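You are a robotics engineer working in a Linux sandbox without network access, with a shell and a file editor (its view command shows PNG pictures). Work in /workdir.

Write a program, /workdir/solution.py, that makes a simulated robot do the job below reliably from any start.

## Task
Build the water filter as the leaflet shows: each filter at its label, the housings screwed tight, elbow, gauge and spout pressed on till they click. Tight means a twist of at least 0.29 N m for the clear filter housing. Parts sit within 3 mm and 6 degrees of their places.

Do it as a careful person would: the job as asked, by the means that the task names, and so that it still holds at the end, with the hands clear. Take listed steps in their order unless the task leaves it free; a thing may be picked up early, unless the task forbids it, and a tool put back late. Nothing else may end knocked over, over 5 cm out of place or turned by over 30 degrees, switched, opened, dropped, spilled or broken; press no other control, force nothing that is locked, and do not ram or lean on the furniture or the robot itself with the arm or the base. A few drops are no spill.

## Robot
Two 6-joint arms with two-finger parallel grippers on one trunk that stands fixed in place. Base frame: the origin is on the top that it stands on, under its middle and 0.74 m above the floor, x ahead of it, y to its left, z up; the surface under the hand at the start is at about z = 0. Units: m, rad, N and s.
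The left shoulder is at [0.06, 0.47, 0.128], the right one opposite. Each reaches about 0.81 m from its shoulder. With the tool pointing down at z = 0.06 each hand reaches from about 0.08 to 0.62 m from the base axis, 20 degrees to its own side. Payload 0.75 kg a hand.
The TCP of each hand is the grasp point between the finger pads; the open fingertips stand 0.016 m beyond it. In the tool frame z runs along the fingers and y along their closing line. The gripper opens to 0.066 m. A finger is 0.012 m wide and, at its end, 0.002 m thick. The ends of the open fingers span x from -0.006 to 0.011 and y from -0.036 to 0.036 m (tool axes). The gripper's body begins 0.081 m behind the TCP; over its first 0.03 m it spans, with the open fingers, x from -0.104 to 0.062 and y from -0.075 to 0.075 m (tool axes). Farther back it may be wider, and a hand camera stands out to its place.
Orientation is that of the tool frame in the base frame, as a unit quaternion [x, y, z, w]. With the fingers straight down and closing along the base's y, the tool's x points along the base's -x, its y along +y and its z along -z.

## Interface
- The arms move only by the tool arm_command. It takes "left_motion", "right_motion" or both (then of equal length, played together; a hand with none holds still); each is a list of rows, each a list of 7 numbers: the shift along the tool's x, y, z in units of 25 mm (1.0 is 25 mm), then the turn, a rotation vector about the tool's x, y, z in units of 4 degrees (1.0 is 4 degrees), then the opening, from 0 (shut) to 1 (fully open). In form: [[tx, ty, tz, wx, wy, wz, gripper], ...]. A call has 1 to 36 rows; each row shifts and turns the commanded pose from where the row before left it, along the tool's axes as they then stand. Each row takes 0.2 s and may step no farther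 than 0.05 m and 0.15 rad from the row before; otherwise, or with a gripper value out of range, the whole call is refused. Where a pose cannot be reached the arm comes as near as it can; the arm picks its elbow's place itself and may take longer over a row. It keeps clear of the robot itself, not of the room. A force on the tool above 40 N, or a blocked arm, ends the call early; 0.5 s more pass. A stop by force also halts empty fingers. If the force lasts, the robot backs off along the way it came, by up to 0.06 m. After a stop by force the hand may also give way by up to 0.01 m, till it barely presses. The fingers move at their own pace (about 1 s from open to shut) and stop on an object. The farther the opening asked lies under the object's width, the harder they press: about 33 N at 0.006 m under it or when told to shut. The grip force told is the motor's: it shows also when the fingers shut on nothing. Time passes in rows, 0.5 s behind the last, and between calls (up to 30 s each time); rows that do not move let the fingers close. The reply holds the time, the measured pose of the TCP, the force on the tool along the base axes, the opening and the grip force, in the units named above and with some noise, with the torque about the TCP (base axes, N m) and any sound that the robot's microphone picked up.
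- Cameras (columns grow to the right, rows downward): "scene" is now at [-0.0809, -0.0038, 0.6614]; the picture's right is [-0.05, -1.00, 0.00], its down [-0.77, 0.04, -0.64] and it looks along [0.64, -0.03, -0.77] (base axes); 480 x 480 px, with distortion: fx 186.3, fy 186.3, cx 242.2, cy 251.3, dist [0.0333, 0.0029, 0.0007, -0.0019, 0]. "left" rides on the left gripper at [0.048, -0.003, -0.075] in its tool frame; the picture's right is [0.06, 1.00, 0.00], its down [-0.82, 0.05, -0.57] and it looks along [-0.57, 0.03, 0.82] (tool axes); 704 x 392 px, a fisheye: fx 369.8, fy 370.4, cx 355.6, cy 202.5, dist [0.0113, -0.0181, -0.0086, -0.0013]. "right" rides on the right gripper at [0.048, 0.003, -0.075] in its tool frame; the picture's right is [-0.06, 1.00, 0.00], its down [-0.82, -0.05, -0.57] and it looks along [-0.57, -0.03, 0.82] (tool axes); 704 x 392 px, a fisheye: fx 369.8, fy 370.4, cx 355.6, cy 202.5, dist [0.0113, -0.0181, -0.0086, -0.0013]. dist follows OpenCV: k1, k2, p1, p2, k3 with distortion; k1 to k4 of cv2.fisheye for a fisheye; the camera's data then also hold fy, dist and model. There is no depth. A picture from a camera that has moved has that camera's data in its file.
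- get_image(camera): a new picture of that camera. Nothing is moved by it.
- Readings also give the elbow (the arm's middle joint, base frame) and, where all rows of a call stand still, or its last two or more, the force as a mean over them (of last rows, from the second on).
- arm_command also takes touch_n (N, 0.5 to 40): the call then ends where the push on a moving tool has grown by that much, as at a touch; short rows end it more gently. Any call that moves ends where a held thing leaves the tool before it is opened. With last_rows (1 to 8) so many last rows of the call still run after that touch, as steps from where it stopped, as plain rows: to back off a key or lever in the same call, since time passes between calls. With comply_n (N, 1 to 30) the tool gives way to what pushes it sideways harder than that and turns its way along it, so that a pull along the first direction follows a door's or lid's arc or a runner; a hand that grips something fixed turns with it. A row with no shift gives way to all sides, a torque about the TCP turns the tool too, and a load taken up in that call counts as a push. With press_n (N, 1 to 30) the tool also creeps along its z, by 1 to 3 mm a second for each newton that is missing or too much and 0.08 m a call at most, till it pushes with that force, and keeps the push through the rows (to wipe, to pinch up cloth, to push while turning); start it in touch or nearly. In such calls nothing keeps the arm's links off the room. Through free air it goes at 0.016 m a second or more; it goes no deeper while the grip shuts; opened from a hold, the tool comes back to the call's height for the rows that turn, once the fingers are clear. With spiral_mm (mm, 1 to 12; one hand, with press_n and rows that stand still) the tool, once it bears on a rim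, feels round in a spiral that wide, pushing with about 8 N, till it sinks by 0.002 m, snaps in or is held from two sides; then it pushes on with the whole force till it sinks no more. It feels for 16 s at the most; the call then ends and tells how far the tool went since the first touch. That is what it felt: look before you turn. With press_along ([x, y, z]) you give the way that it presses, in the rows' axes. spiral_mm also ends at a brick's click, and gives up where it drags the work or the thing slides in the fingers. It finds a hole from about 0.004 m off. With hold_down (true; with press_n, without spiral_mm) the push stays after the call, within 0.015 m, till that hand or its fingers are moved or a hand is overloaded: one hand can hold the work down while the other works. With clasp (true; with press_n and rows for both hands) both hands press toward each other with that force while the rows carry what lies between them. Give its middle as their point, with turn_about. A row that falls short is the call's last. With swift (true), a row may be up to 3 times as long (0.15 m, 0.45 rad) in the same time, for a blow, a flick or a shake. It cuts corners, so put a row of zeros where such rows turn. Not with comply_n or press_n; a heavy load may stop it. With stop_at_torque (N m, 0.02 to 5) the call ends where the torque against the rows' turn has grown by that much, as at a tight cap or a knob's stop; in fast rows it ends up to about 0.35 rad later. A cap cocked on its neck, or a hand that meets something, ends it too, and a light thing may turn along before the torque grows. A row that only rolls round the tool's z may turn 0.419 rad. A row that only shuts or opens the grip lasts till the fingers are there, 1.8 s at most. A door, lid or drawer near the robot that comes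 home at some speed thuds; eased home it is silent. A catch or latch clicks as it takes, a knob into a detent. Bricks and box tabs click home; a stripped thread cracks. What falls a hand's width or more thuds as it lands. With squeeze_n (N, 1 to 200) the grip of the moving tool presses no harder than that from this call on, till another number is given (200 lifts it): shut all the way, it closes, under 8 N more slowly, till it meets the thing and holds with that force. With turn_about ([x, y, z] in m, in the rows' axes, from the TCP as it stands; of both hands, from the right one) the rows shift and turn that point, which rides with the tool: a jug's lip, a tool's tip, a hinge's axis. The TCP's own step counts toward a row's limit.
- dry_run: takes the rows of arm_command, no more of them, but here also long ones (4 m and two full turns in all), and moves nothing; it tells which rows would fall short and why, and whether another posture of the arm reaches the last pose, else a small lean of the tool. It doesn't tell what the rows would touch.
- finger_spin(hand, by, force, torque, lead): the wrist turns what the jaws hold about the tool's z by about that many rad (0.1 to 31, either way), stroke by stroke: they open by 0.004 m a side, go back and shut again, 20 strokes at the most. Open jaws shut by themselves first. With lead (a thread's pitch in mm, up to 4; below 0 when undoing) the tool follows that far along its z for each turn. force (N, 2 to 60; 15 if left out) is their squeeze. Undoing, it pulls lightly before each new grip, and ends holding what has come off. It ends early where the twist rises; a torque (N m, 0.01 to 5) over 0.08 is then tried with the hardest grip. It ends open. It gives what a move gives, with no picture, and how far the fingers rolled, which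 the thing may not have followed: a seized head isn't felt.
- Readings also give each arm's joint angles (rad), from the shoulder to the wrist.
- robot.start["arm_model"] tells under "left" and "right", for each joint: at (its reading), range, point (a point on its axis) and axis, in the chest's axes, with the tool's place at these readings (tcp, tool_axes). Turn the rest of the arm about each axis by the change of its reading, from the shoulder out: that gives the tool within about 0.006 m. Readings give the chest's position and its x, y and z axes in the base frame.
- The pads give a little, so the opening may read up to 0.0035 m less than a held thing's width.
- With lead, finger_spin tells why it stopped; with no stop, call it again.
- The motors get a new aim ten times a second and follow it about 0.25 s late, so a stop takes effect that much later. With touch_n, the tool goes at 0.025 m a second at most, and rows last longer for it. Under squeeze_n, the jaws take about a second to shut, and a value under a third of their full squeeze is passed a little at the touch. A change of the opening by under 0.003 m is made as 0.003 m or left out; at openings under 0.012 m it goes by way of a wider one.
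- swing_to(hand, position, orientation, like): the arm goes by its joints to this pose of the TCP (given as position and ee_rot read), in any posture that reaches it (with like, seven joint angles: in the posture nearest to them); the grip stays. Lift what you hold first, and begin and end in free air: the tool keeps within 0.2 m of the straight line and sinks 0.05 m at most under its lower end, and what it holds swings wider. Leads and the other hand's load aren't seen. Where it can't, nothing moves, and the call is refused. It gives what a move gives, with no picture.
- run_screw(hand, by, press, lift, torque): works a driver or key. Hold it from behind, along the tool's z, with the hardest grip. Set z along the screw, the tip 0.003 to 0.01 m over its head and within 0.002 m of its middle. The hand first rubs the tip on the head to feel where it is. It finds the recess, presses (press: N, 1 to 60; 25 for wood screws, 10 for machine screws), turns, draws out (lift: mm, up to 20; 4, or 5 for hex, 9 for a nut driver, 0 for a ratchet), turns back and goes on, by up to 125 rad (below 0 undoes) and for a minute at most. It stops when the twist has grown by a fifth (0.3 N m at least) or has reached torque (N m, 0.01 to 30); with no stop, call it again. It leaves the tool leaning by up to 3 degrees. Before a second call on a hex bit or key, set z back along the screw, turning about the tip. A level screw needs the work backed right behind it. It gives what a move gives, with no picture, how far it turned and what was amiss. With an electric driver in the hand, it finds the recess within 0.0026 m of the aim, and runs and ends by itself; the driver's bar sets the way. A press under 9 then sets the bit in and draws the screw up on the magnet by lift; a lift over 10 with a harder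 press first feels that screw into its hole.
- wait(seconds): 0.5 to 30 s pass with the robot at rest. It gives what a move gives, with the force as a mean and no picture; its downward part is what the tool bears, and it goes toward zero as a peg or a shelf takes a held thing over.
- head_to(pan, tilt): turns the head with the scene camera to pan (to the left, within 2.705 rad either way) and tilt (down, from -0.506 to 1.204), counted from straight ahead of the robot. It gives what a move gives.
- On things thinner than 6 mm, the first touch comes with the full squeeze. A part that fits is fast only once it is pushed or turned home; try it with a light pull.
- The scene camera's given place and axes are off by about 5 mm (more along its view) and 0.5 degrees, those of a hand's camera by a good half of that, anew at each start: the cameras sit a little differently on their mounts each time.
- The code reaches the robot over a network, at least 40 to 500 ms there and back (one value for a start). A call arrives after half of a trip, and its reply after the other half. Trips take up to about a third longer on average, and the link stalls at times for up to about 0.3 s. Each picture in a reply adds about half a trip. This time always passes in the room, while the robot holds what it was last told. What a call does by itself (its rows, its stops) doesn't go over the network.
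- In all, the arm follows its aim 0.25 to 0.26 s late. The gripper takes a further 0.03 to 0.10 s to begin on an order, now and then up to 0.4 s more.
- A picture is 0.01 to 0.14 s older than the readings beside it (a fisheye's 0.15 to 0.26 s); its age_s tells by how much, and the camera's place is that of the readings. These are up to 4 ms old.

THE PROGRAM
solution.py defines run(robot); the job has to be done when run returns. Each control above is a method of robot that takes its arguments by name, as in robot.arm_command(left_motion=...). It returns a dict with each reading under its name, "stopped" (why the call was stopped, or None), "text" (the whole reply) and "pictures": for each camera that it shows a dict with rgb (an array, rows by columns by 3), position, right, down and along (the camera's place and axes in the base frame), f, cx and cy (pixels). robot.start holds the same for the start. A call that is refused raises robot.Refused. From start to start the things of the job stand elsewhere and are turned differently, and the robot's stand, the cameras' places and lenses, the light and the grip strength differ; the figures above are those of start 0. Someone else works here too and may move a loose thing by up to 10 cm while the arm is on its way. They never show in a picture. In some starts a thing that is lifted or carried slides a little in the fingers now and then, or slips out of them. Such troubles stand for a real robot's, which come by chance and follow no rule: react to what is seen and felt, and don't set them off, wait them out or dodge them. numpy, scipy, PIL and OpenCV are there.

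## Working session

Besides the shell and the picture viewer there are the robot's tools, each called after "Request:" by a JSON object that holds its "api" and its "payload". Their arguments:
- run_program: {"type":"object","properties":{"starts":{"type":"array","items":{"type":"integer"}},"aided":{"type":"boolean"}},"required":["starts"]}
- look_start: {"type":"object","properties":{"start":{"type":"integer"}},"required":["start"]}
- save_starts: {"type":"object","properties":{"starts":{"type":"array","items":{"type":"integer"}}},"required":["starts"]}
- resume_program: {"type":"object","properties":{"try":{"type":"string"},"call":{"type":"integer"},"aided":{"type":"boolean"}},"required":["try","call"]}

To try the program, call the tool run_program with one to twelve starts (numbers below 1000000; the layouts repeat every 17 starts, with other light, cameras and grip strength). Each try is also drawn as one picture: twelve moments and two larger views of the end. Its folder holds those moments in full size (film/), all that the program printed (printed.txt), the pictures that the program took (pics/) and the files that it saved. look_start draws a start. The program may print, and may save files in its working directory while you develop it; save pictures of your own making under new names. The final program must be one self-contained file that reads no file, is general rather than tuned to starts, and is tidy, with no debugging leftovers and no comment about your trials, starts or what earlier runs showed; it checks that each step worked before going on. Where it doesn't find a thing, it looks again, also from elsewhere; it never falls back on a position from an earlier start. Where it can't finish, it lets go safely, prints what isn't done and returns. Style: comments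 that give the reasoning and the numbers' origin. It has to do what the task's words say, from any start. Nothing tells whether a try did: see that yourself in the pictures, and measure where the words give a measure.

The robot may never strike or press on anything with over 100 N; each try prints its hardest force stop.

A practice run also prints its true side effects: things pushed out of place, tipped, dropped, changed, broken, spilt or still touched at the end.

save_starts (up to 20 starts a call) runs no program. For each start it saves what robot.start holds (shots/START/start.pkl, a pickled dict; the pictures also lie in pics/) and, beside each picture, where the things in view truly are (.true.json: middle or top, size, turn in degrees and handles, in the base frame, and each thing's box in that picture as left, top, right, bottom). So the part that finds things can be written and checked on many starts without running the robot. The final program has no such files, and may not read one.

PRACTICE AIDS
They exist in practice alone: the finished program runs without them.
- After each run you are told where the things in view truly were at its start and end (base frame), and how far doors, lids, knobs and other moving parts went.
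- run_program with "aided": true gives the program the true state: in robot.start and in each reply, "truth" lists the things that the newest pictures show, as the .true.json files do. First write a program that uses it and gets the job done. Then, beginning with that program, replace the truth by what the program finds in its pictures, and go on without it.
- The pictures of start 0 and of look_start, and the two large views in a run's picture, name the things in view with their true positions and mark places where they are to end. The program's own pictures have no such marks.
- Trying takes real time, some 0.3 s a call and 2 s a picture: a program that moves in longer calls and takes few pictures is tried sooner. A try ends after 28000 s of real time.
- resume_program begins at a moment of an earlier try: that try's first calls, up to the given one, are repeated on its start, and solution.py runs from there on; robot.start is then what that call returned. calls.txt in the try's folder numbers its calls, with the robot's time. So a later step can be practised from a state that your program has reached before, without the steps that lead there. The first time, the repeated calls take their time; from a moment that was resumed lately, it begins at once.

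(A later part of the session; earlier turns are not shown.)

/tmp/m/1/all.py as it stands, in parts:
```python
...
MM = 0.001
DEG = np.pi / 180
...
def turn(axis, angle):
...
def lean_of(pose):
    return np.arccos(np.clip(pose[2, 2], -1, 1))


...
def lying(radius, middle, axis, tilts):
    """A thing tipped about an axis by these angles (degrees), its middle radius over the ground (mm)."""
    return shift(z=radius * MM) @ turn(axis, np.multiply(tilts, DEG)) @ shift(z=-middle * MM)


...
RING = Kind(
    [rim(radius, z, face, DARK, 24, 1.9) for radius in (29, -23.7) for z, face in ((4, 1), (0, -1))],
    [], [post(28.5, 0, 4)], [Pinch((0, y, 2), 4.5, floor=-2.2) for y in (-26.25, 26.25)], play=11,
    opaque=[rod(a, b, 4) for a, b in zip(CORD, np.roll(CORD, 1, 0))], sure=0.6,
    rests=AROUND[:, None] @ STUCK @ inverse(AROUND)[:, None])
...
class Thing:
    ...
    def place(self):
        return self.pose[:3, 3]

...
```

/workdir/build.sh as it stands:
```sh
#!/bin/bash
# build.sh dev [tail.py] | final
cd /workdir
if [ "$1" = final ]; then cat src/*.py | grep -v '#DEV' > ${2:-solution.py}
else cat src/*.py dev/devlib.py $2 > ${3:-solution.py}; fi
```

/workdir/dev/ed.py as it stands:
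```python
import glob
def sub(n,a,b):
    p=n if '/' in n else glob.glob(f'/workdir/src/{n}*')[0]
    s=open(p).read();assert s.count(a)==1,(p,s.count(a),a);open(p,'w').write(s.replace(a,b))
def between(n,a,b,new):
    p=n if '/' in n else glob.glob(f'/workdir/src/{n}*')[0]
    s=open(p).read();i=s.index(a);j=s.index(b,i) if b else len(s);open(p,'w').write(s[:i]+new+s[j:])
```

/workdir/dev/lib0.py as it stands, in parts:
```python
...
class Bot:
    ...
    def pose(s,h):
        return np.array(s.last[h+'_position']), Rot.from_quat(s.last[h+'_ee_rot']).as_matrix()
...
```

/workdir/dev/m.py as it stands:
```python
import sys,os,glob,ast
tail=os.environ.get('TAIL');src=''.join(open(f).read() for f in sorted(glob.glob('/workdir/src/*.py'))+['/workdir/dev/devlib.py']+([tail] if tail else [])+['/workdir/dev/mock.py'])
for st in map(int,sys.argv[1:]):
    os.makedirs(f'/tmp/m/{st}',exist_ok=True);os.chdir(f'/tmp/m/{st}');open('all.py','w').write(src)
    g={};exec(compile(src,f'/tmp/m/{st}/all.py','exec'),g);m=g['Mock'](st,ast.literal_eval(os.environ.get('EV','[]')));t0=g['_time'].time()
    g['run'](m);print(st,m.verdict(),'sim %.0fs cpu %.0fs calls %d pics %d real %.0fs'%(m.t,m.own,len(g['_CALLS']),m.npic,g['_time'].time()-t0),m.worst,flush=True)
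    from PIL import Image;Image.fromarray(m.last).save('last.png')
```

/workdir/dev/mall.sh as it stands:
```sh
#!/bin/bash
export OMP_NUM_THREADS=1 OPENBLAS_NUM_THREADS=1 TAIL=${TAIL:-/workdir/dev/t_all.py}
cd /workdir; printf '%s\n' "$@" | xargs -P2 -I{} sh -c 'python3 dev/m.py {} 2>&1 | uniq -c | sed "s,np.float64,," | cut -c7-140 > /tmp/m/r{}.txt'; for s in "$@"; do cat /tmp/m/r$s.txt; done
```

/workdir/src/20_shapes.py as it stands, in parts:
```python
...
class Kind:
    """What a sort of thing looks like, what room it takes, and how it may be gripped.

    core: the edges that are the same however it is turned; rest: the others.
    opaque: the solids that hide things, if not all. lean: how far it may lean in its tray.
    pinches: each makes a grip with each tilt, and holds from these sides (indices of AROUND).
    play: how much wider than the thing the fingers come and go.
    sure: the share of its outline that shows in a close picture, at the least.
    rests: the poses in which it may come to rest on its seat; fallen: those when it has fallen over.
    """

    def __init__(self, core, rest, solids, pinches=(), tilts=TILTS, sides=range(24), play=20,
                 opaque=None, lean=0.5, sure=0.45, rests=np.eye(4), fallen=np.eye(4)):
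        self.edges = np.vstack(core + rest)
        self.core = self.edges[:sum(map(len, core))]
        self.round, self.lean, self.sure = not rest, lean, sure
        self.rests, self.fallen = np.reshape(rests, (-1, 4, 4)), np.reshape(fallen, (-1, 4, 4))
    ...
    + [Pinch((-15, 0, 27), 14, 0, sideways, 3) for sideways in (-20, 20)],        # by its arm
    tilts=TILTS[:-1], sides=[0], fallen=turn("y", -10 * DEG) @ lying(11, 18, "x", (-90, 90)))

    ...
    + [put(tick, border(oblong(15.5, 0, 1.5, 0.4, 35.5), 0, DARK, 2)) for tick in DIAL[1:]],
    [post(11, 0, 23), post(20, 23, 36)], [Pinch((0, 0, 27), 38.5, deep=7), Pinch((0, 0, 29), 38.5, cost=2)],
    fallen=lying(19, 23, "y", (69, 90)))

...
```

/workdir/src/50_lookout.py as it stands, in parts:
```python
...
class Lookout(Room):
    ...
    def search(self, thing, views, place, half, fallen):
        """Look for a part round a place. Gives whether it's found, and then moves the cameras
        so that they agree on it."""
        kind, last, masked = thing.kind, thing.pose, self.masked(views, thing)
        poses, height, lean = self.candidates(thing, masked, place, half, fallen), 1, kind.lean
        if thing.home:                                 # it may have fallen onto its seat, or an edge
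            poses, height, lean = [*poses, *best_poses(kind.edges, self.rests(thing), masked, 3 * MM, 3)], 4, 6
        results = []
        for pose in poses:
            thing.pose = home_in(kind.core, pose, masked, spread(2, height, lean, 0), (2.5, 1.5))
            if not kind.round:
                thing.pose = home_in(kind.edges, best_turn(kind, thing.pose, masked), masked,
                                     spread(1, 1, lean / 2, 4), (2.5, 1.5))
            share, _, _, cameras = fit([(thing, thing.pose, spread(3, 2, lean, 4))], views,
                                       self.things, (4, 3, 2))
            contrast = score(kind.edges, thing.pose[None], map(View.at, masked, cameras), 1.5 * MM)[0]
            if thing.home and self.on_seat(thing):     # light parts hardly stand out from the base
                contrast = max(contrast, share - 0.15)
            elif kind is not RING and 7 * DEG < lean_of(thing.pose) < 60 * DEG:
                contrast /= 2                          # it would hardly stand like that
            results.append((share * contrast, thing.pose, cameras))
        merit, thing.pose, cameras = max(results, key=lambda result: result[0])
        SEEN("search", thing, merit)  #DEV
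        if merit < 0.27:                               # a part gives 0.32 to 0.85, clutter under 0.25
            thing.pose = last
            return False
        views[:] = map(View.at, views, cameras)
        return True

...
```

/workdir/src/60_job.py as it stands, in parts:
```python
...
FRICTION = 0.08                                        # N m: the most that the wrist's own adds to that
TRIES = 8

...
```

```bash
cd /workdir && cat src/30_arm.py
```

```text
# ------------------------------------------------------------------ arms

ROW_UNITS = np.repeat([25 * MM, 4 * DEG], 3)
HAND_SKIN = np.vstack([skin(HAND[:2], 14 * MM), skin(HAND[2:], 24 * MM)])


class Trouble(Exception):
    """Something didn't go as planned; the step is tried again from how things then stand."""


class Link:
    """The robot, with its latest readings and whether a fitting has clicked (and not popped off)."""

    def __init__(self, robot):
        self.robot = robot
        self.state = dict(robot.start)
        self.clicked = False

    def call(self, name, **arguments):
        try:
            reply = getattr(self.robot, name)(**arguments)
        except self.robot.Refused as refusal:
            raise Trouble(f"a call was refused: {refusal}") from refusal
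        self.state.update(reply)
        for line in reply["text"].splitlines():
            for sound in re.findall("snap|click|pop", line) if line.startswith("heard") else ():
                self.clicked = sound != "pop"
        return reply


def camera_pose(picture):
    pose = shift(*picture["position"])
    axes = np.array([picture["right"], picture["down"], picture["along"]]).T
    pose[:3, :3] = Rotation.from_matrix(axes).as_matrix()
    return pose


def rows_for(step):
    """A step of the tool as one row, or as several where one may not go that far."""
    vector = np.round(to_vector(step), 7)
    if norm(vector[:3]) < 0.049 and norm(vector[3:]) < (0.148 if vector[:5].any() else 0.415):
        return [vector / ROW_UNITS]
    half = from_vector(vector / 2)
    return rows_for(half) + rows_for(inverse(half) @ step)


class Arm:
    """One arm: its kinematics, their calibration, the room it takes and its basic moves.

    Joints: waist, shoulder, elbow, forearm roll, wrist pitch, wrist roll, the rolls counted
    as on the right arm. Poses given to and by an Arm are true ones, not the motors' readings.
    errors: 6 joint offsets, the shoulder's shift and turn, the camera's shift and turn.
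    """

    STIFFNESS = np.array([65, 215, 410, 52, 75, 9.0])  # N m / rad, measured against a fixed grip

    def __init__(self, link, side):
        self.link, self.side = link, side
        model = link.state["arm_model"][side]
        real = [0, 1, 3, 4, 5, 6]                      # the third joint listed cannot move
        points = np.array(model["point"]) + link.state["chest position"]
        way = model["axis"][0][2]
        self.real, self.sign = real, np.array([way, 1, 1, way, 1, way])
        self.ends = np.array(model["range"])[real] + [0.02, -0.02]
        self.shoulder = points[1]
        self.upper = norm(points[3] - points[1])
        self.fore = norm(points[5] - points[3])
        self.hand = norm(np.array(model["tcp"]) - model["point"][5])
        waist = way * model["at"][0]
        out = (points[3] - points[1]) @ [np.cos(waist), np.sin(waist), 0]
        self.crook = np.arctan2(out, points[3, 2] - points[1, 2]) - model["at"][1]
        # Plans keep short of the joints' ends, of a straight elbow and of where the wrist flips.
        self.limits = self.ends + [0.08, -0.08]
        self.limits[2:5] = [self.crook + 0.34, 2.6], [-2.4, 2.4], [0.3, 2.1]
        tool = self.chain(np.array(model["at"])[real] * self.sign)[-1]
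        self.mount = inverse(tool) @ camera_pose(link.state["pictures"][side])
        self.errors = np.zeros(18)
        self.gap = OPEN                                # as commanded
        self.slack = np.zeros(6)                       # command less reading less sag
        self.held, self.hold, self.grip = None, None, None   # what, its pose in the tool, how
        self.goal, self.shunned = self.q, []           # postures: the latest, and troublesome ones

    # ---- kinematics

    def chain(self, q):
        """Poses of elbow, wrist and tool as the motors would read them."""
        q = np.moveaxis(q, -1, 0)
        elbow = (shift(*self.shoulder) @ turn("z", q[0]) @ turn("y", q[1] + self.crook)
                 @ shift(z=self.upper))
        wrist = elbow @ turn("y", q[2] - self.crook) @ shift(z=self.fore)
        tool = wrist @ turn("z", q[3]) @ turn("y", q[4]) @ turn("z", q[5]) @ shift(z=self.hand)
        return elbow, wrist, tool

    def unchain(self, tool, least_bend=0.0):
        """Inverse of chain, elbow up. A pose out of reach is drawn in at the same height."""
        x, y, z = np.moveaxis(tool[..., :3, 3] - self.hand * tool[..., :3, 2] - self.shoulder, -1, 0)
        squares, product = self.upper ** 2 + self.fore ** 2, 2 * self.upper * self.fore
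        bend = np.arccos(np.clip((x * x + y * y + z * z - squares) / product, -1, np.cos(least_bend)))
        span = np.sqrt(squares + product * np.cos(bend))
        waist = np.arctan2(y, x)
        lean = (np.arccos(np.minimum(z / span, 1))
                - np.arctan2(self.fore * np.sin(bend), self.upper + self.fore * np.cos(bend)))
        rest = turn("y", -lean - bend) @ turn("z", -waist) @ tool
        return np.stack([waist, lean - self.crook, bend + self.crook,
                         np.arctan2(rest[..., 1, 2], rest[..., 0, 2]),
                         np.arccos(np.clip(rest[..., 2, 2], -1, 1)),
                         np.arctan2(rest[..., 2, 1], -rest[..., 2, 0])], -1)

    def root(self):
        return shift(*self.shoulder) @ from_vector(self.errors[6:12]) @ shift(*-self.shoulder)

    def tool_at(self, q):
        return self.root() @ self.chain(q + self.errors[:6])[-1]

    def eye(self):
        """The camera's pose in the tool's frame."""
        return shift(*self.errors[12:15]) @ self.mount @ from_vector(np.r_[0, 0, 0, self.errors[15:]])

    def joints_near(self, tool):
        """Joint readings that put the tool as near to that pose as it comes."""
        return np.clip(self.unchain(inverse(self.root()) @ tool, 0.18) - self.errors[:6], *self.ends.T)

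    def joints_for(self, tool):
        """Joint readings that put the tool there; NaN where no plan should count on it."""
        q = self.joints_near(tool)
        allowed = ((q > self.limits[:, 0]) & (q < self.limits[:, 1])).all(-1, keepdims=True)
        return np.where(allowed, q, np.nan)

    # ---- readings

    def reading(self, name):
        return np.array(self.link.state[f"{self.side}_{name}"])

    @property
    def q(self):
        """Joint angles; the position reading has finer steps than the angles, so it is used."""
        tool = self.chain(self.reading("joint angles")[self.real] * self.sign)[-1]
        tool[:3, 3] = self.reading("position")
        return self.unchain(tool)

    @property
    def tool(self):
        return self.tool_at(self.q)

    def support(self):
        """How hard something bears the hand up. The shoulder's torque tells it to 3 N; the force
        reading as a whole has more of the joints' friction in it, as a shorter lever would."""
        lever = self.reading("position") - self.shoulder
        torque = np.cross(lever, self.reading("wrist_force")) + self.reading("moment")
        return torque @ unit(np.cross(lever, UP)) / max(norm(lever[:2]), 0.45)

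    # ---- the room it takes

    def bones(self, q):
        """Shoulder, elbow and wrist points."""
        elbow, wrist, _ = (self.root() @ pose for pose in self.chain(q + self.errors[:6]))
        return self.shoulder + 0 * elbow[..., :3, 3], elbow[..., :3, 3], wrist[..., :3, 3]

    def solids(self, q=None):
        q = self.q if q is None else q
        tool, (shoulder, elbow, wrist) = self.tool_at(q), np.array(self.bones(q)) / MM
        half = self.reading("finger_gap") / 2 / MM
        fingers = [box(x, side * (half + np.array(y)), z) for side in (1, -1) for x, y, z in
                   (((-10, 14), (0, 9), (-10, 14)), ((-25, 27), (3, 23), (-74, -10)))]
        return ([(tool @ pose, size) for pose, size in HAND + fingers]
                + [rod(shoulder, elbow, 50), rod(elbow, wrist, 40)])

    def burdened(self, q=None):
        """Its solids, and those of what it holds."""
        q = self.q if q is None else q
        load = self.held.kind.solids if self.held else []
        return self.solids(q) + [(self.tool_at(q) @ self.hold @ pose, size) for pose, size in load]

    def sees(self, thing, place):
        """Whether a part on the base is well within its camera's picture, and near enough to measure."""
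        ends = lattice(*place[:2, None], PLATE * MM + np.array([0, thing.kind.height]))
        x, y, z = apply(inverse(self.tool @ self.eye()), ends).T
        return ((np.hypot(x, y) < 0.6 * z) & (z < 0.42)).any()

    def clearance(self, q, solids, gap=None, load=True):
        """Least distance from arm, hand and load to the solids, for each joint vector."""
        gap = self.reading("finger_gap") if gap is None else gap
        points = np.vstack([finger(1, gap), finger(-1, gap), HAND_SKIN])
        allowance = 0.6 * np.maximum(points[:, 2], 0)  # fingertips are meant to come close
        if load and self.held:
            points = np.vstack([points, apply(self.hold, self.held.kind.skin)])
            allowance = np.pad(allowance, (0, len(points) - len(allowance)))
        shoulder, elbow, wrist = self.bones(q)
        links = np.concatenate([np.linspace((shoulder + elbow) / 2, elbow, 4, axis=-2),
                                np.linspace(elbow, wrist, 10, axis=-2)], -2)
        return np.minimum((distance(apply(self.tool_at(q), points), solids, 0.04) + allowance).min(-1),
                          distance(links, solids, 0.08).min(-1) - 0.04)

    # ---- moves

    def sag(self, q):
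        """Command less reading in the middle of the dead band: gravity bends the servos."""
        sag = np.zeros(np.shape(q))
        sag[..., 1] = -0.036 * norm(self.chain(q)[1][..., :2, 3] - self.shoulder[:2])
        sag[..., 2] = -0.007
        return sag

    def dead_band(self):
        """How far a joint's command must lead before friction lets it move (rad): a little
        under what small steps to and fro show, so as never to overshoot."""
        return np.array([0.002, -0.72 * self.sag(self.q)[1], 0.005, 0.0023, 0.0026, 0.0024])

    def give(self, q, point):
        """How far the command must lead for each newton that the arm pushes down at a point."""
        moved = self.tool_at(q + 1e-5 * np.eye(6)) @ inverse(self.tool_at(q))
        return (point[2] - apply(moved, [point])[:, 0, 2]) / 1e-5 / self.STIFFNESS

    def bearing_down(self, q, point, force):
        """The command with which the arm at q pushes straight down, against its own friction."""
        return q + [0, 0.01, 0.002, 0, 0, 0] + force * self.give(q, point)

    def send(self, rows, **options):
        rows = [[*map(float, row), self.gap / OPEN] for row in rows]
        for first in range(0, len(rows), 36):
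            stopped = self.link.call("arm_command", **{self.side + "_motion": rows[first:first + 36]},
                                     **options)["stopped"]
            if self.held:
                self.held.pose = self.tool @ self.hold
            if stopped:
                self.slack = np.zeros(6)
                if "spiral_mm" not in options or "left the tool" in stopped:
                    raise Trouble(f"the {self.side} arm {stopped}")

    def play(self, aims, rest=0, **options):
        """One row for each joint vector in aims, then rows at rest."""
        aims = np.vstack([self.q + self.slack, aims])
        if np.isnan(aims).any():
            raise Trouble(f"out of the {self.side} arm's reach")
        poses = self.chain(aims + self.sag(aims))[-1]
        rows = [row for step in inverse(poses[:-1]) @ poses[1:] for row in rows_for(step)]
        self.send(rows + [np.zeros(6)] * rest, **options)
        self.slack = aims[-1] - self.q

    def follow(self, path, rest=0):
        """Run through joint vectors in free air, leading each joint by its dead band. What
        the joints fall short beyond that, the next move makes up."""
        band, slack, aims = self.dead_band(), self.slack, []
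        steps = np.diff(np.vstack([self.q, path]), axis=0)
        for q, step in zip(path, steps):
            slack = np.clip(slack + band * step / 0.001, -band, band)
            aims.append(q + slack)
        self.play(aims, rest)
        self.slack = np.where(np.abs(steps[-1]) > 0.01, slack, np.clip(self.slack, -band, band))

    def line(self, tool, step=15 * MM, rest=0):
        """Straight move of the tool, so far a row; it is drawn in where the reach ends."""
        start = self.tool
        way = to_vector(inverse(start) @ tool)
        count = int(max(norm(way[:3]) / step, norm(way[3:]) / 0.1)) + 1
        poses = np.array([blend(start, tool, (k + 1) / count) for k in range(count)])
        self.follow(self.joints_near(poses), rest)

    def creep(self, tool, point=PAD, across=1 * MM, height=1.5 * MM, step=np.inf, firm=7):
        """Correct until a point of the tool's frame is where that pose puts it, sinking by at
        most step at a time, or until something bears the hand up with firm newtons.
        Gives how far above its goal the point has stayed."""
        goal = apply(tool, [point])[0]
        for left in range(12, -1, -1):
            miss = apply(self.tool, [point])[0] - goal
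            LOG("    creep", miss / MM, "sup %.1f" % self.support(), "bend %.2f" % (self.q[2] - self.crook), self.slack[1:3] * 1000)  #DEV
            if self.support() > firm:
                self.ease()
                break
            # Each correction lands about 0.5 mm off, so the later ones are judged more mildly.
            mild = 1 + max(7 - left, 0) / 7
            if not left or (abs(miss[2]) < mild * height and norm(miss[:2]) < mild * across):
                break
            aside = miss[:2] * (norm(miss[:2]) < across)
            self.line(shift(*aside, max(miss[2] - step, 0)) @ tool, 4 * MM)
        return miss[2]

    def ease(self):
        """Take back, bit by bit, the part of the command that only presses."""
        for _ in range(4):
            if self.support() > 4:
                self.play([self.q + self.slack - 0.6 * self.support() * self.give(self.q, self.tool[:3, 3])])
                LOG("    ease", self.tool[:3, 3] / MM, "sup %.1f" % self.support())  #DEV

    def feel_for_hole(self):
        """Rub what rests on an edge round in a spiral, till it sinks."""
        before = self.tool  #DEV
        self.send(np.zeros((3, 6)), spiral_mm=3, press_n=5, press_along=(-self.tool[2, :3]).tolist())
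        LOG("    spiral", (self.tool - before)[:3, 3] / MM, self.reading("wrist_force"), "sup %.1f" % self.support())  #DEV
        self.slack = self.bearing_down(self.q, self.tool[:3, 3], self.support() / 2) - self.q
        self.ease()

    def arc(self, centre, angle):
        """Joint vectors that turn the tool about an upright axis, starting where it is."""
        tool = self.tool
        rolling = tool[2, 2] < -np.cos(4 * DEG) and norm(tool[:2, 3] - centre[:2]) < 3 * MM
        angles = np.linspace(0, angle, int(abs(angle) / (0.25 if rolling else 0.125)) + 2)
        if rolling:
            return np.clip(self.q - np.outer(angles, np.eye(6)[5]), *self.ends.T)
        return self.joints_near(shift(*centre) @ turn("z", angles) @ shift(*-centre) @ tool)

    def twist(self):
        """The torque against a clockwise turn: the lesser of what is read about the vertical and
        of what the wrist's roll, the joint with the least friction, makes of it."""
        moment, axis = self.reading("moment"), self.chain(self.q)[-1][:3, 2]
        return min(moment[2], moment @ axis / axis[2])

    def jaws(self, gap, **options):
        self.gap = gap
        self.play([self.q + self.slack], **options)
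        return float(self.reading("finger_gap"))
```

```bash
cd /workdir && cat src/40_room.py; cat src/10_geom.py
```

```text
# ------------------------------------------------------------------ ways through the room
# Choices are made by cost: about 1 for a mild drawback, infinite for the impossible.

# The table, the wall behind it, and the scene camera's pole with its foot.
FURNITURE = [box((-200, 750), (-900, 900), (-100, 0)), box((745, 900), (-900, 900), (0, 900)),
             post(62, 0, 35), post(38, 0, 700)]
TALLEST = 200                                          # mm: the spout in its tray
CEILING, RUNG = 0.43, 0.012                            # how high a hand may climb, and in what steps
SWERVES = shift(*np.vstack([np.zeros(3)] + [AROUND[::3, :3, 0] * way * MM for way in (8, 16)]).T)
# Bulges of a way across, in waist, shoulder and elbow: they lead round the pole and the other arm.
DETOURS = sorted(lattice((0, -0.25, 0.25, -0.5, 0.5), (0, -0.3), (0, 0.4), [0], [0], [0]), key=norm)
SLIDE = 24 * MM                                        # how far a load may slide down in the fingers
AIM = 22 * DEG                                         # from the tool's z, just over the fingertips


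class Room:
    """What is known to stand where, and how the arms get about between it."""

    def __init__(self, robot):
        self.link = Link(robot)
        self.arms = [Arm(self.link, side) for side in ("left", "right")]
        self.things = []
        self.unseen = [box((185, 750), (-600, 600), (0, TALLEST))]    # taken as full till looked at

    def other(self, arm):
        return self.arms[arm is self.arms[0]]

    def holder(self, thing):
        return next((arm for arm in self.arms if arm.held is thing), None)

    def solids(self, *without):
        held = [arm.held for arm in self.arms]
        return FURNITURE + self.unseen + [
            solid for thing in self.things if thing not in (*without, *held) for solid in thing.solids()]

    def effort(self, arm, q):
        """The cost of postures: a long way there, a twisted or straight wrist, a straight elbow,
        or having given trouble before."""
        cost = (0.2 * np.abs(q - arm.q).max(-1) + 0.4 * np.abs(q[..., 3])
                + 3 * np.maximum(0.6 - q[..., 4], 0) + 8 * np.maximum(0.6 + arm.crook - q[..., 2], 0)
                + sum(2 * (np.abs(q - bad).max(-1) < 0.4) for bad in arm.shunned))
        unfolded = norm((arm.bones(q)[2] - arm.shoulder)[..., :2]) > 0.15
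        return np.where(unfolded, cost, np.inf)

    def crowd(self, cost, arm, postures, solids, gap=None, least=4 * MM, ample=15 * MM):
        """Add to each cost what the tightest of its postures costs."""
        room = np.where(np.isfinite(cost), ample, 0)
        for q in postures:
            room[np.isnan(q[..., 0])] = 0
            left = room > least
            if left.any():
                room[left] = np.minimum(room[left], arm.clearance(q[left], solids, gap, load=False))
        return np.where(room > least, cost + 3 * ((ample - room) / (ample - least)) ** 2, np.inf)

    @staticmethod
    def climb(arm, q, solids, gap):
        """Postures from q upward as far as is free, and the room at each. Where something is
        overhead, or the end of the reach draws the hand toward something, it swerves."""
        path, room, tool = [q], [arm.clearance(q, solids, gap)], arm.tool_at(q)
        enough = min(room[0], 12 * MM) - 0.5 * MM
        for height in np.arange(tool[2, 3] + RUNG, CEILING, RUNG):
            tool[:3, 3] = *arm.tool_at(path[-1])[:2, 3], height
            choices = np.clip(arm.joints_near(SWERVES @ tool), path[-1] - 0.2, path[-1] + 0.2)
            free = arm.clearance(choices[:1], solids, gap)
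            if free[0] < enough:
                free = np.minimum(arm.clearance(choices, solids, gap), enough + 3 * MM)
            if free.max() < min(3 * MM, room[0] - MM):     # going up or down is that exact
                break
            path.append(choices[free.argmax()])
            room.append(free.max())
        return np.array(path), np.array(room)

    def route(self, arm, goal):
        """Rows of joint angles: up, across as low as is clear, and down; or None."""
        solids, gap = self.solids() + self.other(arm).burdened(), None if arm.held else OPEN
        (up, up_room), (down, down_room) = (self.climb(arm, q, solids, gap) for q in (arm.q, goal))
        heights = [arm.tool_at(leg)[:, 2, 3] for leg in (up, down)]
        levels = [*np.arange(min(heights[0][0], heights[1][0]), CEILING, 3 * RUNG), CEILING]
        for detour, slide in itertools.product(DETOURS, (SLIDE, 0) if arm.held else (0,)):
            for level in levels[::-4][::-1] if detour.any() else levels:
                i, j = (np.abs(leg - level).argmin() for leg in heights)
                count = int((np.abs(up[i] - down[j]) + 2 * np.abs(detour)) @ [40, 30, 25, 12, 12, 6]) + 2
                across = np.linspace(up[i], down[j], count)
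                across = np.clip(across + np.outer(np.sin(np.linspace(0, np.pi, count)), detour), *arm.ends.T)
                room = arm.clearance(across, solids, gap)
                if slide:
                    load = apply(shift(z=-slide) @ arm.tool_at(across) @ arm.hold, arm.held.kind.skin)
                    room = np.minimum(room, distance(load, solids).min(1) + 12 * MM)
                # 15 mm are wanted, and nearer the ends what can be gained from the room there.
                gain = (2 * np.arange(count) - 1) * MM
                if (room >= np.minimum(np.minimum(room[0] + gain, room[-1] + gain[::-1]), 15 * MM)).all():
                    if detour.any() or (arm.held and not slide): LOG("  detour", detour, slide)  #DEV
                    return self.pace(arm, np.vstack([up[:i], across, down[:j][::-1]]),
                                     np.r_[up_room[:i], room, down_room[:j][::-1]])
        LOG("  no route", arm.side, room.min() / MM, len(up), len(down), "from", arm.q, "to", goal, "ends", up_room[0] / MM, down_room[0] / MM)  #DEV
        return None

    @staticmethod
    def pace(arm, path, room):
        """Cut a path into rows: within a row's limits, and the shorter the less room there is."""
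        tools = arm.tool_at(path)
        steps = np.array([to_vector(step) for step in inverse(tools[:-1]) @ tools[1:]])
        speed = np.clip(np.minimum(room[:-1], room[1:]) / 0.03, 0.35, 1)
        rows = np.max([norm(steps[:, :3]) / 0.038 / speed, norm(steps[:, 3:]) / 0.125,
                       np.abs(np.diff(path, axis=0)).max(1) / 0.16], 0)
        rows = np.r_[0, np.cumsum(rows + 1e-9)]
        ticks = np.linspace(0, rows[-1], int(rows[-1]) + 2)[1:]
        return np.transpose([np.interp(ticks, rows, joint) for joint in path.T])

    def go(self, arm, goal, rest=2):
        """Move to a posture; the rest at the end outlasts the age of the next picture."""
        path, arm.goal = self.route(arm, goal), goal
        if path is None:
            self.park(self.other(arm))
            path = self.route(arm, goal)
        self.travel(arm, path, rest)

    @staticmethod
    def travel(arm, path, rest):
        if path is None:
            raise Trouble(f"no clear way for the {arm.side} arm")
        arm.follow(path, rest)
        if norm((arm.tool - arm.tool_at(path[-1]))[:3, 3]) > 0.02:
            raise Trouble(f"the {arm.side} arm fell short")

    def park(self, arm):
        """Straight ahead of its shoulder and over everything, out of the scene camera's way."""
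        goal = arm.joints_near(pinch((300, arm.shoulder[1] / MM, 280), 0, 0))
        if np.abs(goal - arm.q).max() > 0.1:
            self.travel(arm, self.route(arm, goal), 0)

    def make_room(self, arm, postures):
        if arm.clearance(np.array(postures), self.other(arm).burdened(), OPEN).min() < 20 * MM:
            self.park(self.other(arm))

    def face(self, arm, marks, span, elevation, azimuths=range(360), roll=0, subject=None, coming=(),
             elsewhere=False):
        """Point a hand's camera at some marks, from as near to the given span and directions (degrees)
        as can be, clear of the other arm in its coming postures. Gives whether it could."""
        choices = lattice(range(0, 360, 20), (20, 32, 44, 56, 68, 78), (1, 1.25, 1.6))
        around, down, farther = choices.T
        eyes = (shift(*np.mean(marks, 0)) @ turn("z", around * DEG) @ turn("y", (90 + down) * DEG)
                @ shift(z=-span * farther))
        q = arm.joints_for(eyes @ turn("z", roll * DEG) @ turn("y", AIM) @ shift(*-arm.eye()[:3, 3]))
        cost = self.effort(arm, q) + 5 * (farther - 1) + np.abs(down - elevation) / 15
        cost += np.abs(wrap((around[:, None] - azimuths) * DEG)).min(1) / (25 * DEG)
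        if elsewhere:
            cost += 8 * (eyes[:, :3, 2] @ unit(np.mean(marks, 0) - (arm.tool @ arm.eye())[:3, 3])) ** 4
        cost = self.crowd(cost, arm, [q], self.solids(), OPEN, 16 * MM, 30 * MM)
        other = self.other(arm)
        cost = self.crowd(cost, arm, [q], sum(map(other.burdened, coming), other.burdened()), OPEN, 25 * MM, 39 * MM)
        left = np.argsort(cost)[:80]
        screens = [solid for thing in self.things if thing is not subject for solid in thing.solids()]
        screens += [solid for posture in list(coming) or [other.q] for solid in other.solids(posture)]
        sight = in_sight(np.array(marks), eyes[left, None, :3, 3], screens).mean(1)
        cost[left] += 10 * (1 - sight)
        for best in sorted(left, key=cost.item)[:6]:
            path = self.route(arm, q[best]) if np.isfinite(cost[best]) else None
            if path is not None:
                LOG("  face", arm.side, choices[best], "cost %.1f" % cost[best])  #DEV
                arm.gap, arm.goal = OPEN, q[best]
                self.travel(arm, path, 2)
                return True
        LOG("  face", arm.side, "NONE")  #DEV
        return False

import collections
import copy
import itertools
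import re

import cv2
import numpy as np
from scipy.optimize import least_squares
from scipy.spatial.transform import Rotation

MM = 0.001
DEG = np.pi / 180
UP = np.array([0.0, 0.0, 1.0])


# ------------------------------------------------------------------ poses
# A pose is a 4 x 4 matrix; the helpers also take stacks of them.

def shift(x=0.0, y=0.0, z=0.0):
    xyz = np.stack(np.broadcast_arrays(x, y, z), -1)
    pose = np.tile(np.eye(4), xyz.shape[:-1] + (1, 1))
    pose[..., :3, 3] = xyz
    return pose


def turn(axis, angle):
    i, j = {"x": (1, 2), "y": (2, 0), "z": (0, 1)}[axis]
    pose = np.tile(np.eye(4), np.shape(angle) + (1, 1))
    pose[..., i, i] = pose[..., j, j] = np.cos(angle)
    pose[..., j, i] = np.sin(angle)
    pose[..., i, j] = -np.sin(angle)
    return pose


def inverse(pose):
    return np.linalg.inv(pose)


def apply(pose, points):
    return np.asarray(points) @ np.swapaxes(pose[..., :3, :3], -1, -2) + pose[..., None, :3, 3]


def from_vector(vector):
    """The pose of a shift and a rotation vector."""
    pose = shift(*vector[:3])
    pose[:3, :3] = cv2.Rodrigues(np.array(vector[3:6], float))[0]
    return pose


def to_vector(pose):
    return np.r_[pose[:3, 3], Rotation.from_matrix(pose[:3, :3]).as_rotvec()]


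def blend(start, end, share):
    return start @ from_vector(to_vector(inverse(start) @ end) * share)


def yaw_of(pose):
    return np.arctan2(pose[1, 0], pose[0, 0])


def lean_of(pose):
    return np.arccos(np.clip(pose[2, 2], -1, 1))


def on_table(pose):
    return shift(*pose[:2, 3]) @ turn("z", yaw_of(pose))


def wrap(angle):
    return (angle + np.pi) % (2 * np.pi) - np.pi


def norm(vectors):
    return np.linalg.norm(vectors, axis=-1)


def unit(vectors):
    return vectors / (norm(vectors)[..., None] + 1e-12)


def lattice(*axes):
    """All combinations of the values, one a row."""
    return np.stack(np.meshgrid(*axes, indexing="ij"), -1).reshape(-1, len(axes)).astype(float)
```

```bash
cd /workdir && python3 - <<'E'
import pickle,numpy as np
np.set_printoptions(precision=3,suppress=True,linewidth=200)
C=pickle.load(open('runs/024_start37/calls.pkl','rb'))
for i in range(277,285):
    n,a,r,_=C[i]
    print(i,n,[ (k,len(v)) for k,v in a.items() if 'motion' in k],np.array(r['right_joint angles']),np.array(r['right_position']),r['right_wrist_force'])
print(C[281][2]['text'][:500]);print(C[282][2]['text'][:300]);print(C[0][2]['arm_model']['right']['range'])
E
grep -c least_squares src/*.py; cat dev/h2.py
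```

```text
277 arm_command [('left_motion', 13)] [ 0.401 -0.377  0.     2.539 -0.182  1.103  2.124] [ 0.23  -0.433  0.066] [0.2, 0.3, -2.6]
278 arm_command [('right_motion', 28)] [1.358 0.855 0.    0.918 0.023 2.07  0.532] [ 0.147 -0.048  0.067] [-0.6, -2.4, 0.4]
279 arm_command [('right_motion', 1)] [1.358 0.855 0.    0.918 0.024 2.07  0.532] [ 0.147 -0.048  0.067] [0.1, 0.0, 0.4]
280 arm_command [('right_motion', 11)] [1.367 1.066 0.    0.389 0.009 2.143 0.501] [0.16  0.021 0.077] [-3.2, -13.3, -3.3]
281 arm_command [('right_motion', 15)] [ 1.365  0.948  0.     0.386 -0.007  2.149  0.476] [0.164 0.022 0.137] [0.0, -0.9, -6.1]
282 arm_command [('right_motion', 17)] [-0.037 -0.326  0.     1.595  0.065  1.871  0.016] [ 0.307 -0.467  0.321] [3.3, -0.4, 3.5]
283 arm_command [('right_motion', 1)] [-0.063 -0.351  0.     1.724  0.11   1.775 -0.007] [ 0.306 -0.464  0.29 ] [3.2, 0.8, 3.7]
284 arm_command [('right_motion', 8)] [ 0.094 -0.248  0.     2.311  0.122  1.089  0.867] [ 0.304 -0.425  0.093] [0.8, -0.1, 2.6]
time: 485.6
left_position: [0.2988, 0.4711, 0.2942]
left_ee_rot: [0.017, 0.999, -0.027, 0.003]
left_wrist_force: [1.2, 0.3, 1.6]
left_moment: [-0.02, -0.09, 0.05]
left_finger_gap: 0.0658
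left_gripper_force: 0.0
left_joint angles: [-0.051, -0.375, 0.0, 1.73, 0.056, 1.787, -0.073]
left_elbow: [0.0049, 0.4669, 0.429]
right_position: [0.1639, 0.0225, 0.1366]
right_ee_rot: [-0.422, 0.89, -0.137, -0.1]
right_wrist_force: [0.0, -0.9, -6.1]
right_moment: [2.08, -0.39, 0.0]
right_finger_gap: 0.0658
right
time: 490.2
left_position: [0.2984, 0.4712, 0.2942]
left_ee_rot: [0.017, 0.999, -0.027, 0.002]
left_wrist_force: [1.3, -0.2, 0.3]
left_moment: [0.04, 0.01, -0.03]
left_finger_gap: 0.0658
left_gripper_force: 0.0
left_joint angles: [-0.051, -0.377, 0.0, 1.73, 0.056, 1.787, -0.073]
left_elbow: [0.0049,
[[-3.05433, 3.05433], [-1.81514, 1.22173], [0.0, 0.0], [0.03491, 3.10669], [-3.05433, 3.05433], [-1.8326, 2.19911], [-3.05433, 3.05433]]
src/10_geom.py:1
src/20_shapes.py:0
src/25_vision.py:0
src/30_arm.py:0
src/40_room.py:0
src/50_lookout.py:0
src/55_hands.py:0
src/60_job.py:0
# jumps of things that no hand is near
exec(open('/workdir/dev/pre2.py').read());np.set_printoptions(precision=0)
for d in sorted(glob.glob(f'/workdir/runs/{sys.argv[1]}_start*')):
    st=int(d.split('start')[1]);C=pickle.load(open(d+'/calls.pkl','rb'));K=[[t.name,t.pose,0] for t in layout(st)];S={}
    for i,c in enumerate(C):
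        if not isinstance(c[2],dict): continue
        S.update(c[2]);H=np.array([S[h+'_position'] for h in('left','right')])
        for t in map(truth_thing,c[2].get('truth',[])):
            if not t: continue
            k=min([k for k in K if k[0]==t.name] or [None],key=lambda k:norm(k[1][:3,3]-t.place) if k else 0)
            if not k: continue
            dd=(t.pose-k[1])[:3,3];held=distance(H,t.solids()).min()<0.02
            if norm(dd)>0.012:
                if not held and (t.place[2]<0.025 or t.tilt>25): print(st,'calls',k[2],i,'t %.0f'%S['time'],t.name,'from',k[1][:3,3]/MM,'by',dd/MM,'turn %.0f'%(wrap(yaw_of(t.pose)-yaw_of(k[1]))/DEG),'tilt',t.tilt,'hands',norm(H-k[1][:3,3])/MM)
                K.append([t.name,t.pose,i])
            else: k[2]=i
```

```bash
cd /workdir && grep -h "out of reach" runs/02*/out.txt | cut -c1-420 | head -5; grep -c "out of reach" runs/0[12]*/out.txt | grep -v ":0"; grep -B3 "left the tool" runs/0*/out.txt | grep -v "creep\|register" | sed 's/  */ /g' | cut -c1-200 | head -50
```

```text
[508 732s]   >> arm_command {} ["left hand out of reach, approached as far as the arm can: row 1 (row 1: the arm can't take that pose from this posture; short by 0.0 m and 0.052 rad)"] 
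[1521 2284s]   >> arm_command {} ['left hand out of reach, approached as far as the arm can: row 1 (row 1: joint 5 at its end (1 is at the shoulder); short by 0.011 m and 0.017 rad)', 'stopped in row 2 (left hand): the arm was blocked; the commanded pose is now the measured one'] 
[281 486s]   >> arm_command {} ['right hand out of reach, approached as far as the arm can: row 3 (row 3: joint 5 at its end (1 is at the shoulder); short by 0.013 m and 0.017 rad)'] 
runs/013_start11/out.txt:1
runs/019_start6/out.txt:1
runs/020_start18/out.txt:1
runs/020_start21/out.txt:1
runs/024_start37/out.txt:1
runs/019_start3/out.txt:[426 595s] >> arm_command {} ['stopped in row 1 (left hand): the held thing left the tool; the commanded pose is now the measured one'] 
runs/019_start3/out.txt:[426 595s] TROUBLE the left arm was stopped: stopped in row 1 (left hand): the held thing left the tool; the commanded pose is now the measured one
--
runs/020_start19/out.txt-[535 741s] twist 0.30 1 22 [ 0.2 -3.8 5.4] [ 27. -23. 31.] 19.3
runs/020_start19/out.txt-[536 742s] twist 0.38 1 26 [-1.1 -9.8 7.2] [29. 13. 38.] 23.8
runs/020_start19/out.txt-[537 744s] twist 0.27 1 30 [ -4.2 -12.3 9.2] [35. 19. 27.] 32.4
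runs/020_start19/out.txt:[538 745s] >> arm_command {'squeeze_n': 34} ['stopped in row 3 (right hand): the held thing left the tool; the commanded pose is now the measured one'] 
runs/020_start19/out.txt:[538 745s] TROUBLE the right arm stopped in row 3 (right hand): the held thing left the tool; the commanded pose is now the measured one
--
runs/020_start19/out.txt-[555 768s] gripped gap 53.6 32.2 [-3.6 -4.2 0.9]
runs/020_start19/out.txt:[557 771s] >> arm_command {'squeeze_n': 14} ['stopped in row 9 (right hand): the held thing left the tool; the commanded pose is now the measured one'] 
runs/020_start19/out.txt:[557 771s] TROUBLE the right arm stopped in row 9 (right hand): the held thing left the tool; the commanded pose is now the measured one
--
runs/020_start21/out.txt-[839 1190s] ease [291.1 19.1 70.3] sup 9.7
runs/020_start21/out.txt-[840 1191s] ease [291.1 18.8 70.8] sup 1.8
runs/020_start21/out.txt:[841 1193s] >> arm_command {} ['stopped in row 3 (left hand): the held thing left the tool; the commanded pose is now the measured one'] 
runs/020_start21/out.txt:[841 1193s] TROUBLE the left arm stopped in row 3 (left hand): the held thing left the tool; the commanded pose is now the measured one
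--
runs/020_start33/out.txt-[425 638s] gripped gap 53.8 33.0 [-1. 0.4 1.3]
runs/020_start33/out.txt-[426 640s] face right [60. 32. 1.] cost 10.3
runs/020_start33/out.txt:[428 644s] >> arm_command {} ['stopped in row 5 (left hand): the held thing left the tool; the commanded pose is now the measured one'] 
runs/020_start33/out.txt:[428 644s] TROUBLE the left arm stopped in row 5 (left hand): the held thing left the tool; the commanded pose is now the measured one
```

```bash
cd /workdir && python3 - <<'E'
exec(open('dev/ed.py').read())
sub('10',"from scipy.optimize import least_squares\n","")
sub('20',''', sides=[0], fallen=turn("y", -10 * DEG) @ lying(11, 18, "x", (-90, 90)))''',", sides=[0])")
sub('20','''38.5, cost=2)],
    fallen=lying(19, 23, "y", (69, 90)))''',"38.5, cost=2)])")
sub('20',"fallen: those when it has fallen over.","fallen: those of a tall one, toppled.")
sub('50','''            elif kind is not RING and 7 * DEG < lean_of(thing.pose) < 60 * DEG:
                contrast /= 2                          # it would hardly stand like that
''','''            elif kind is not RING and (abs(lean_of(thing.pose) - lean_of(pose)) > 7 * DEG
                                       or thing.place[2] < pose[2, 3] - 10 * MM):
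                contrast /= 2                          # it would hardly rest like that
''')
sub('60',"TRIES = 8","TRIES = 10")
E
export OMP_NUM_THREADS=1 OPENBLAS_NUM_THREADS=1; ./build.sh dev dev/t_all.py; dev/mall.sh 1 2 | tail; ./build.sh dev dev/t_all.py; cat dev/t_all.py
```

```text
1 1 OK sim 1080s cpu 47s calls 653 pics 155 real 70s ((0.0024), 'base')
1 2 OK sim 1112s cpu 48s calls 674 pics 169 real 71s ((0.0033), 'base')
def run(robot):
    job=Job(DEVROBOT(robot));fails=0
    try:
        for k,step in enumerate(job.steps()):
            if not job.attempt(*step):
                LOG('FAILED',step[0]);fails+=1
                if k<3 or fails>1: break
                job.astray.clear();job.withdraw()
                if any(a.held for a in job.arms): break
            if k==1: LOG([a.errors*1000 for a in job.arms])
            DEVSTATE(job,step[0])
        job.withdraw();LOG('END',fails)
    except Exception: LOG(traceback.format_exc())
    finally: DEVSAVE()
```

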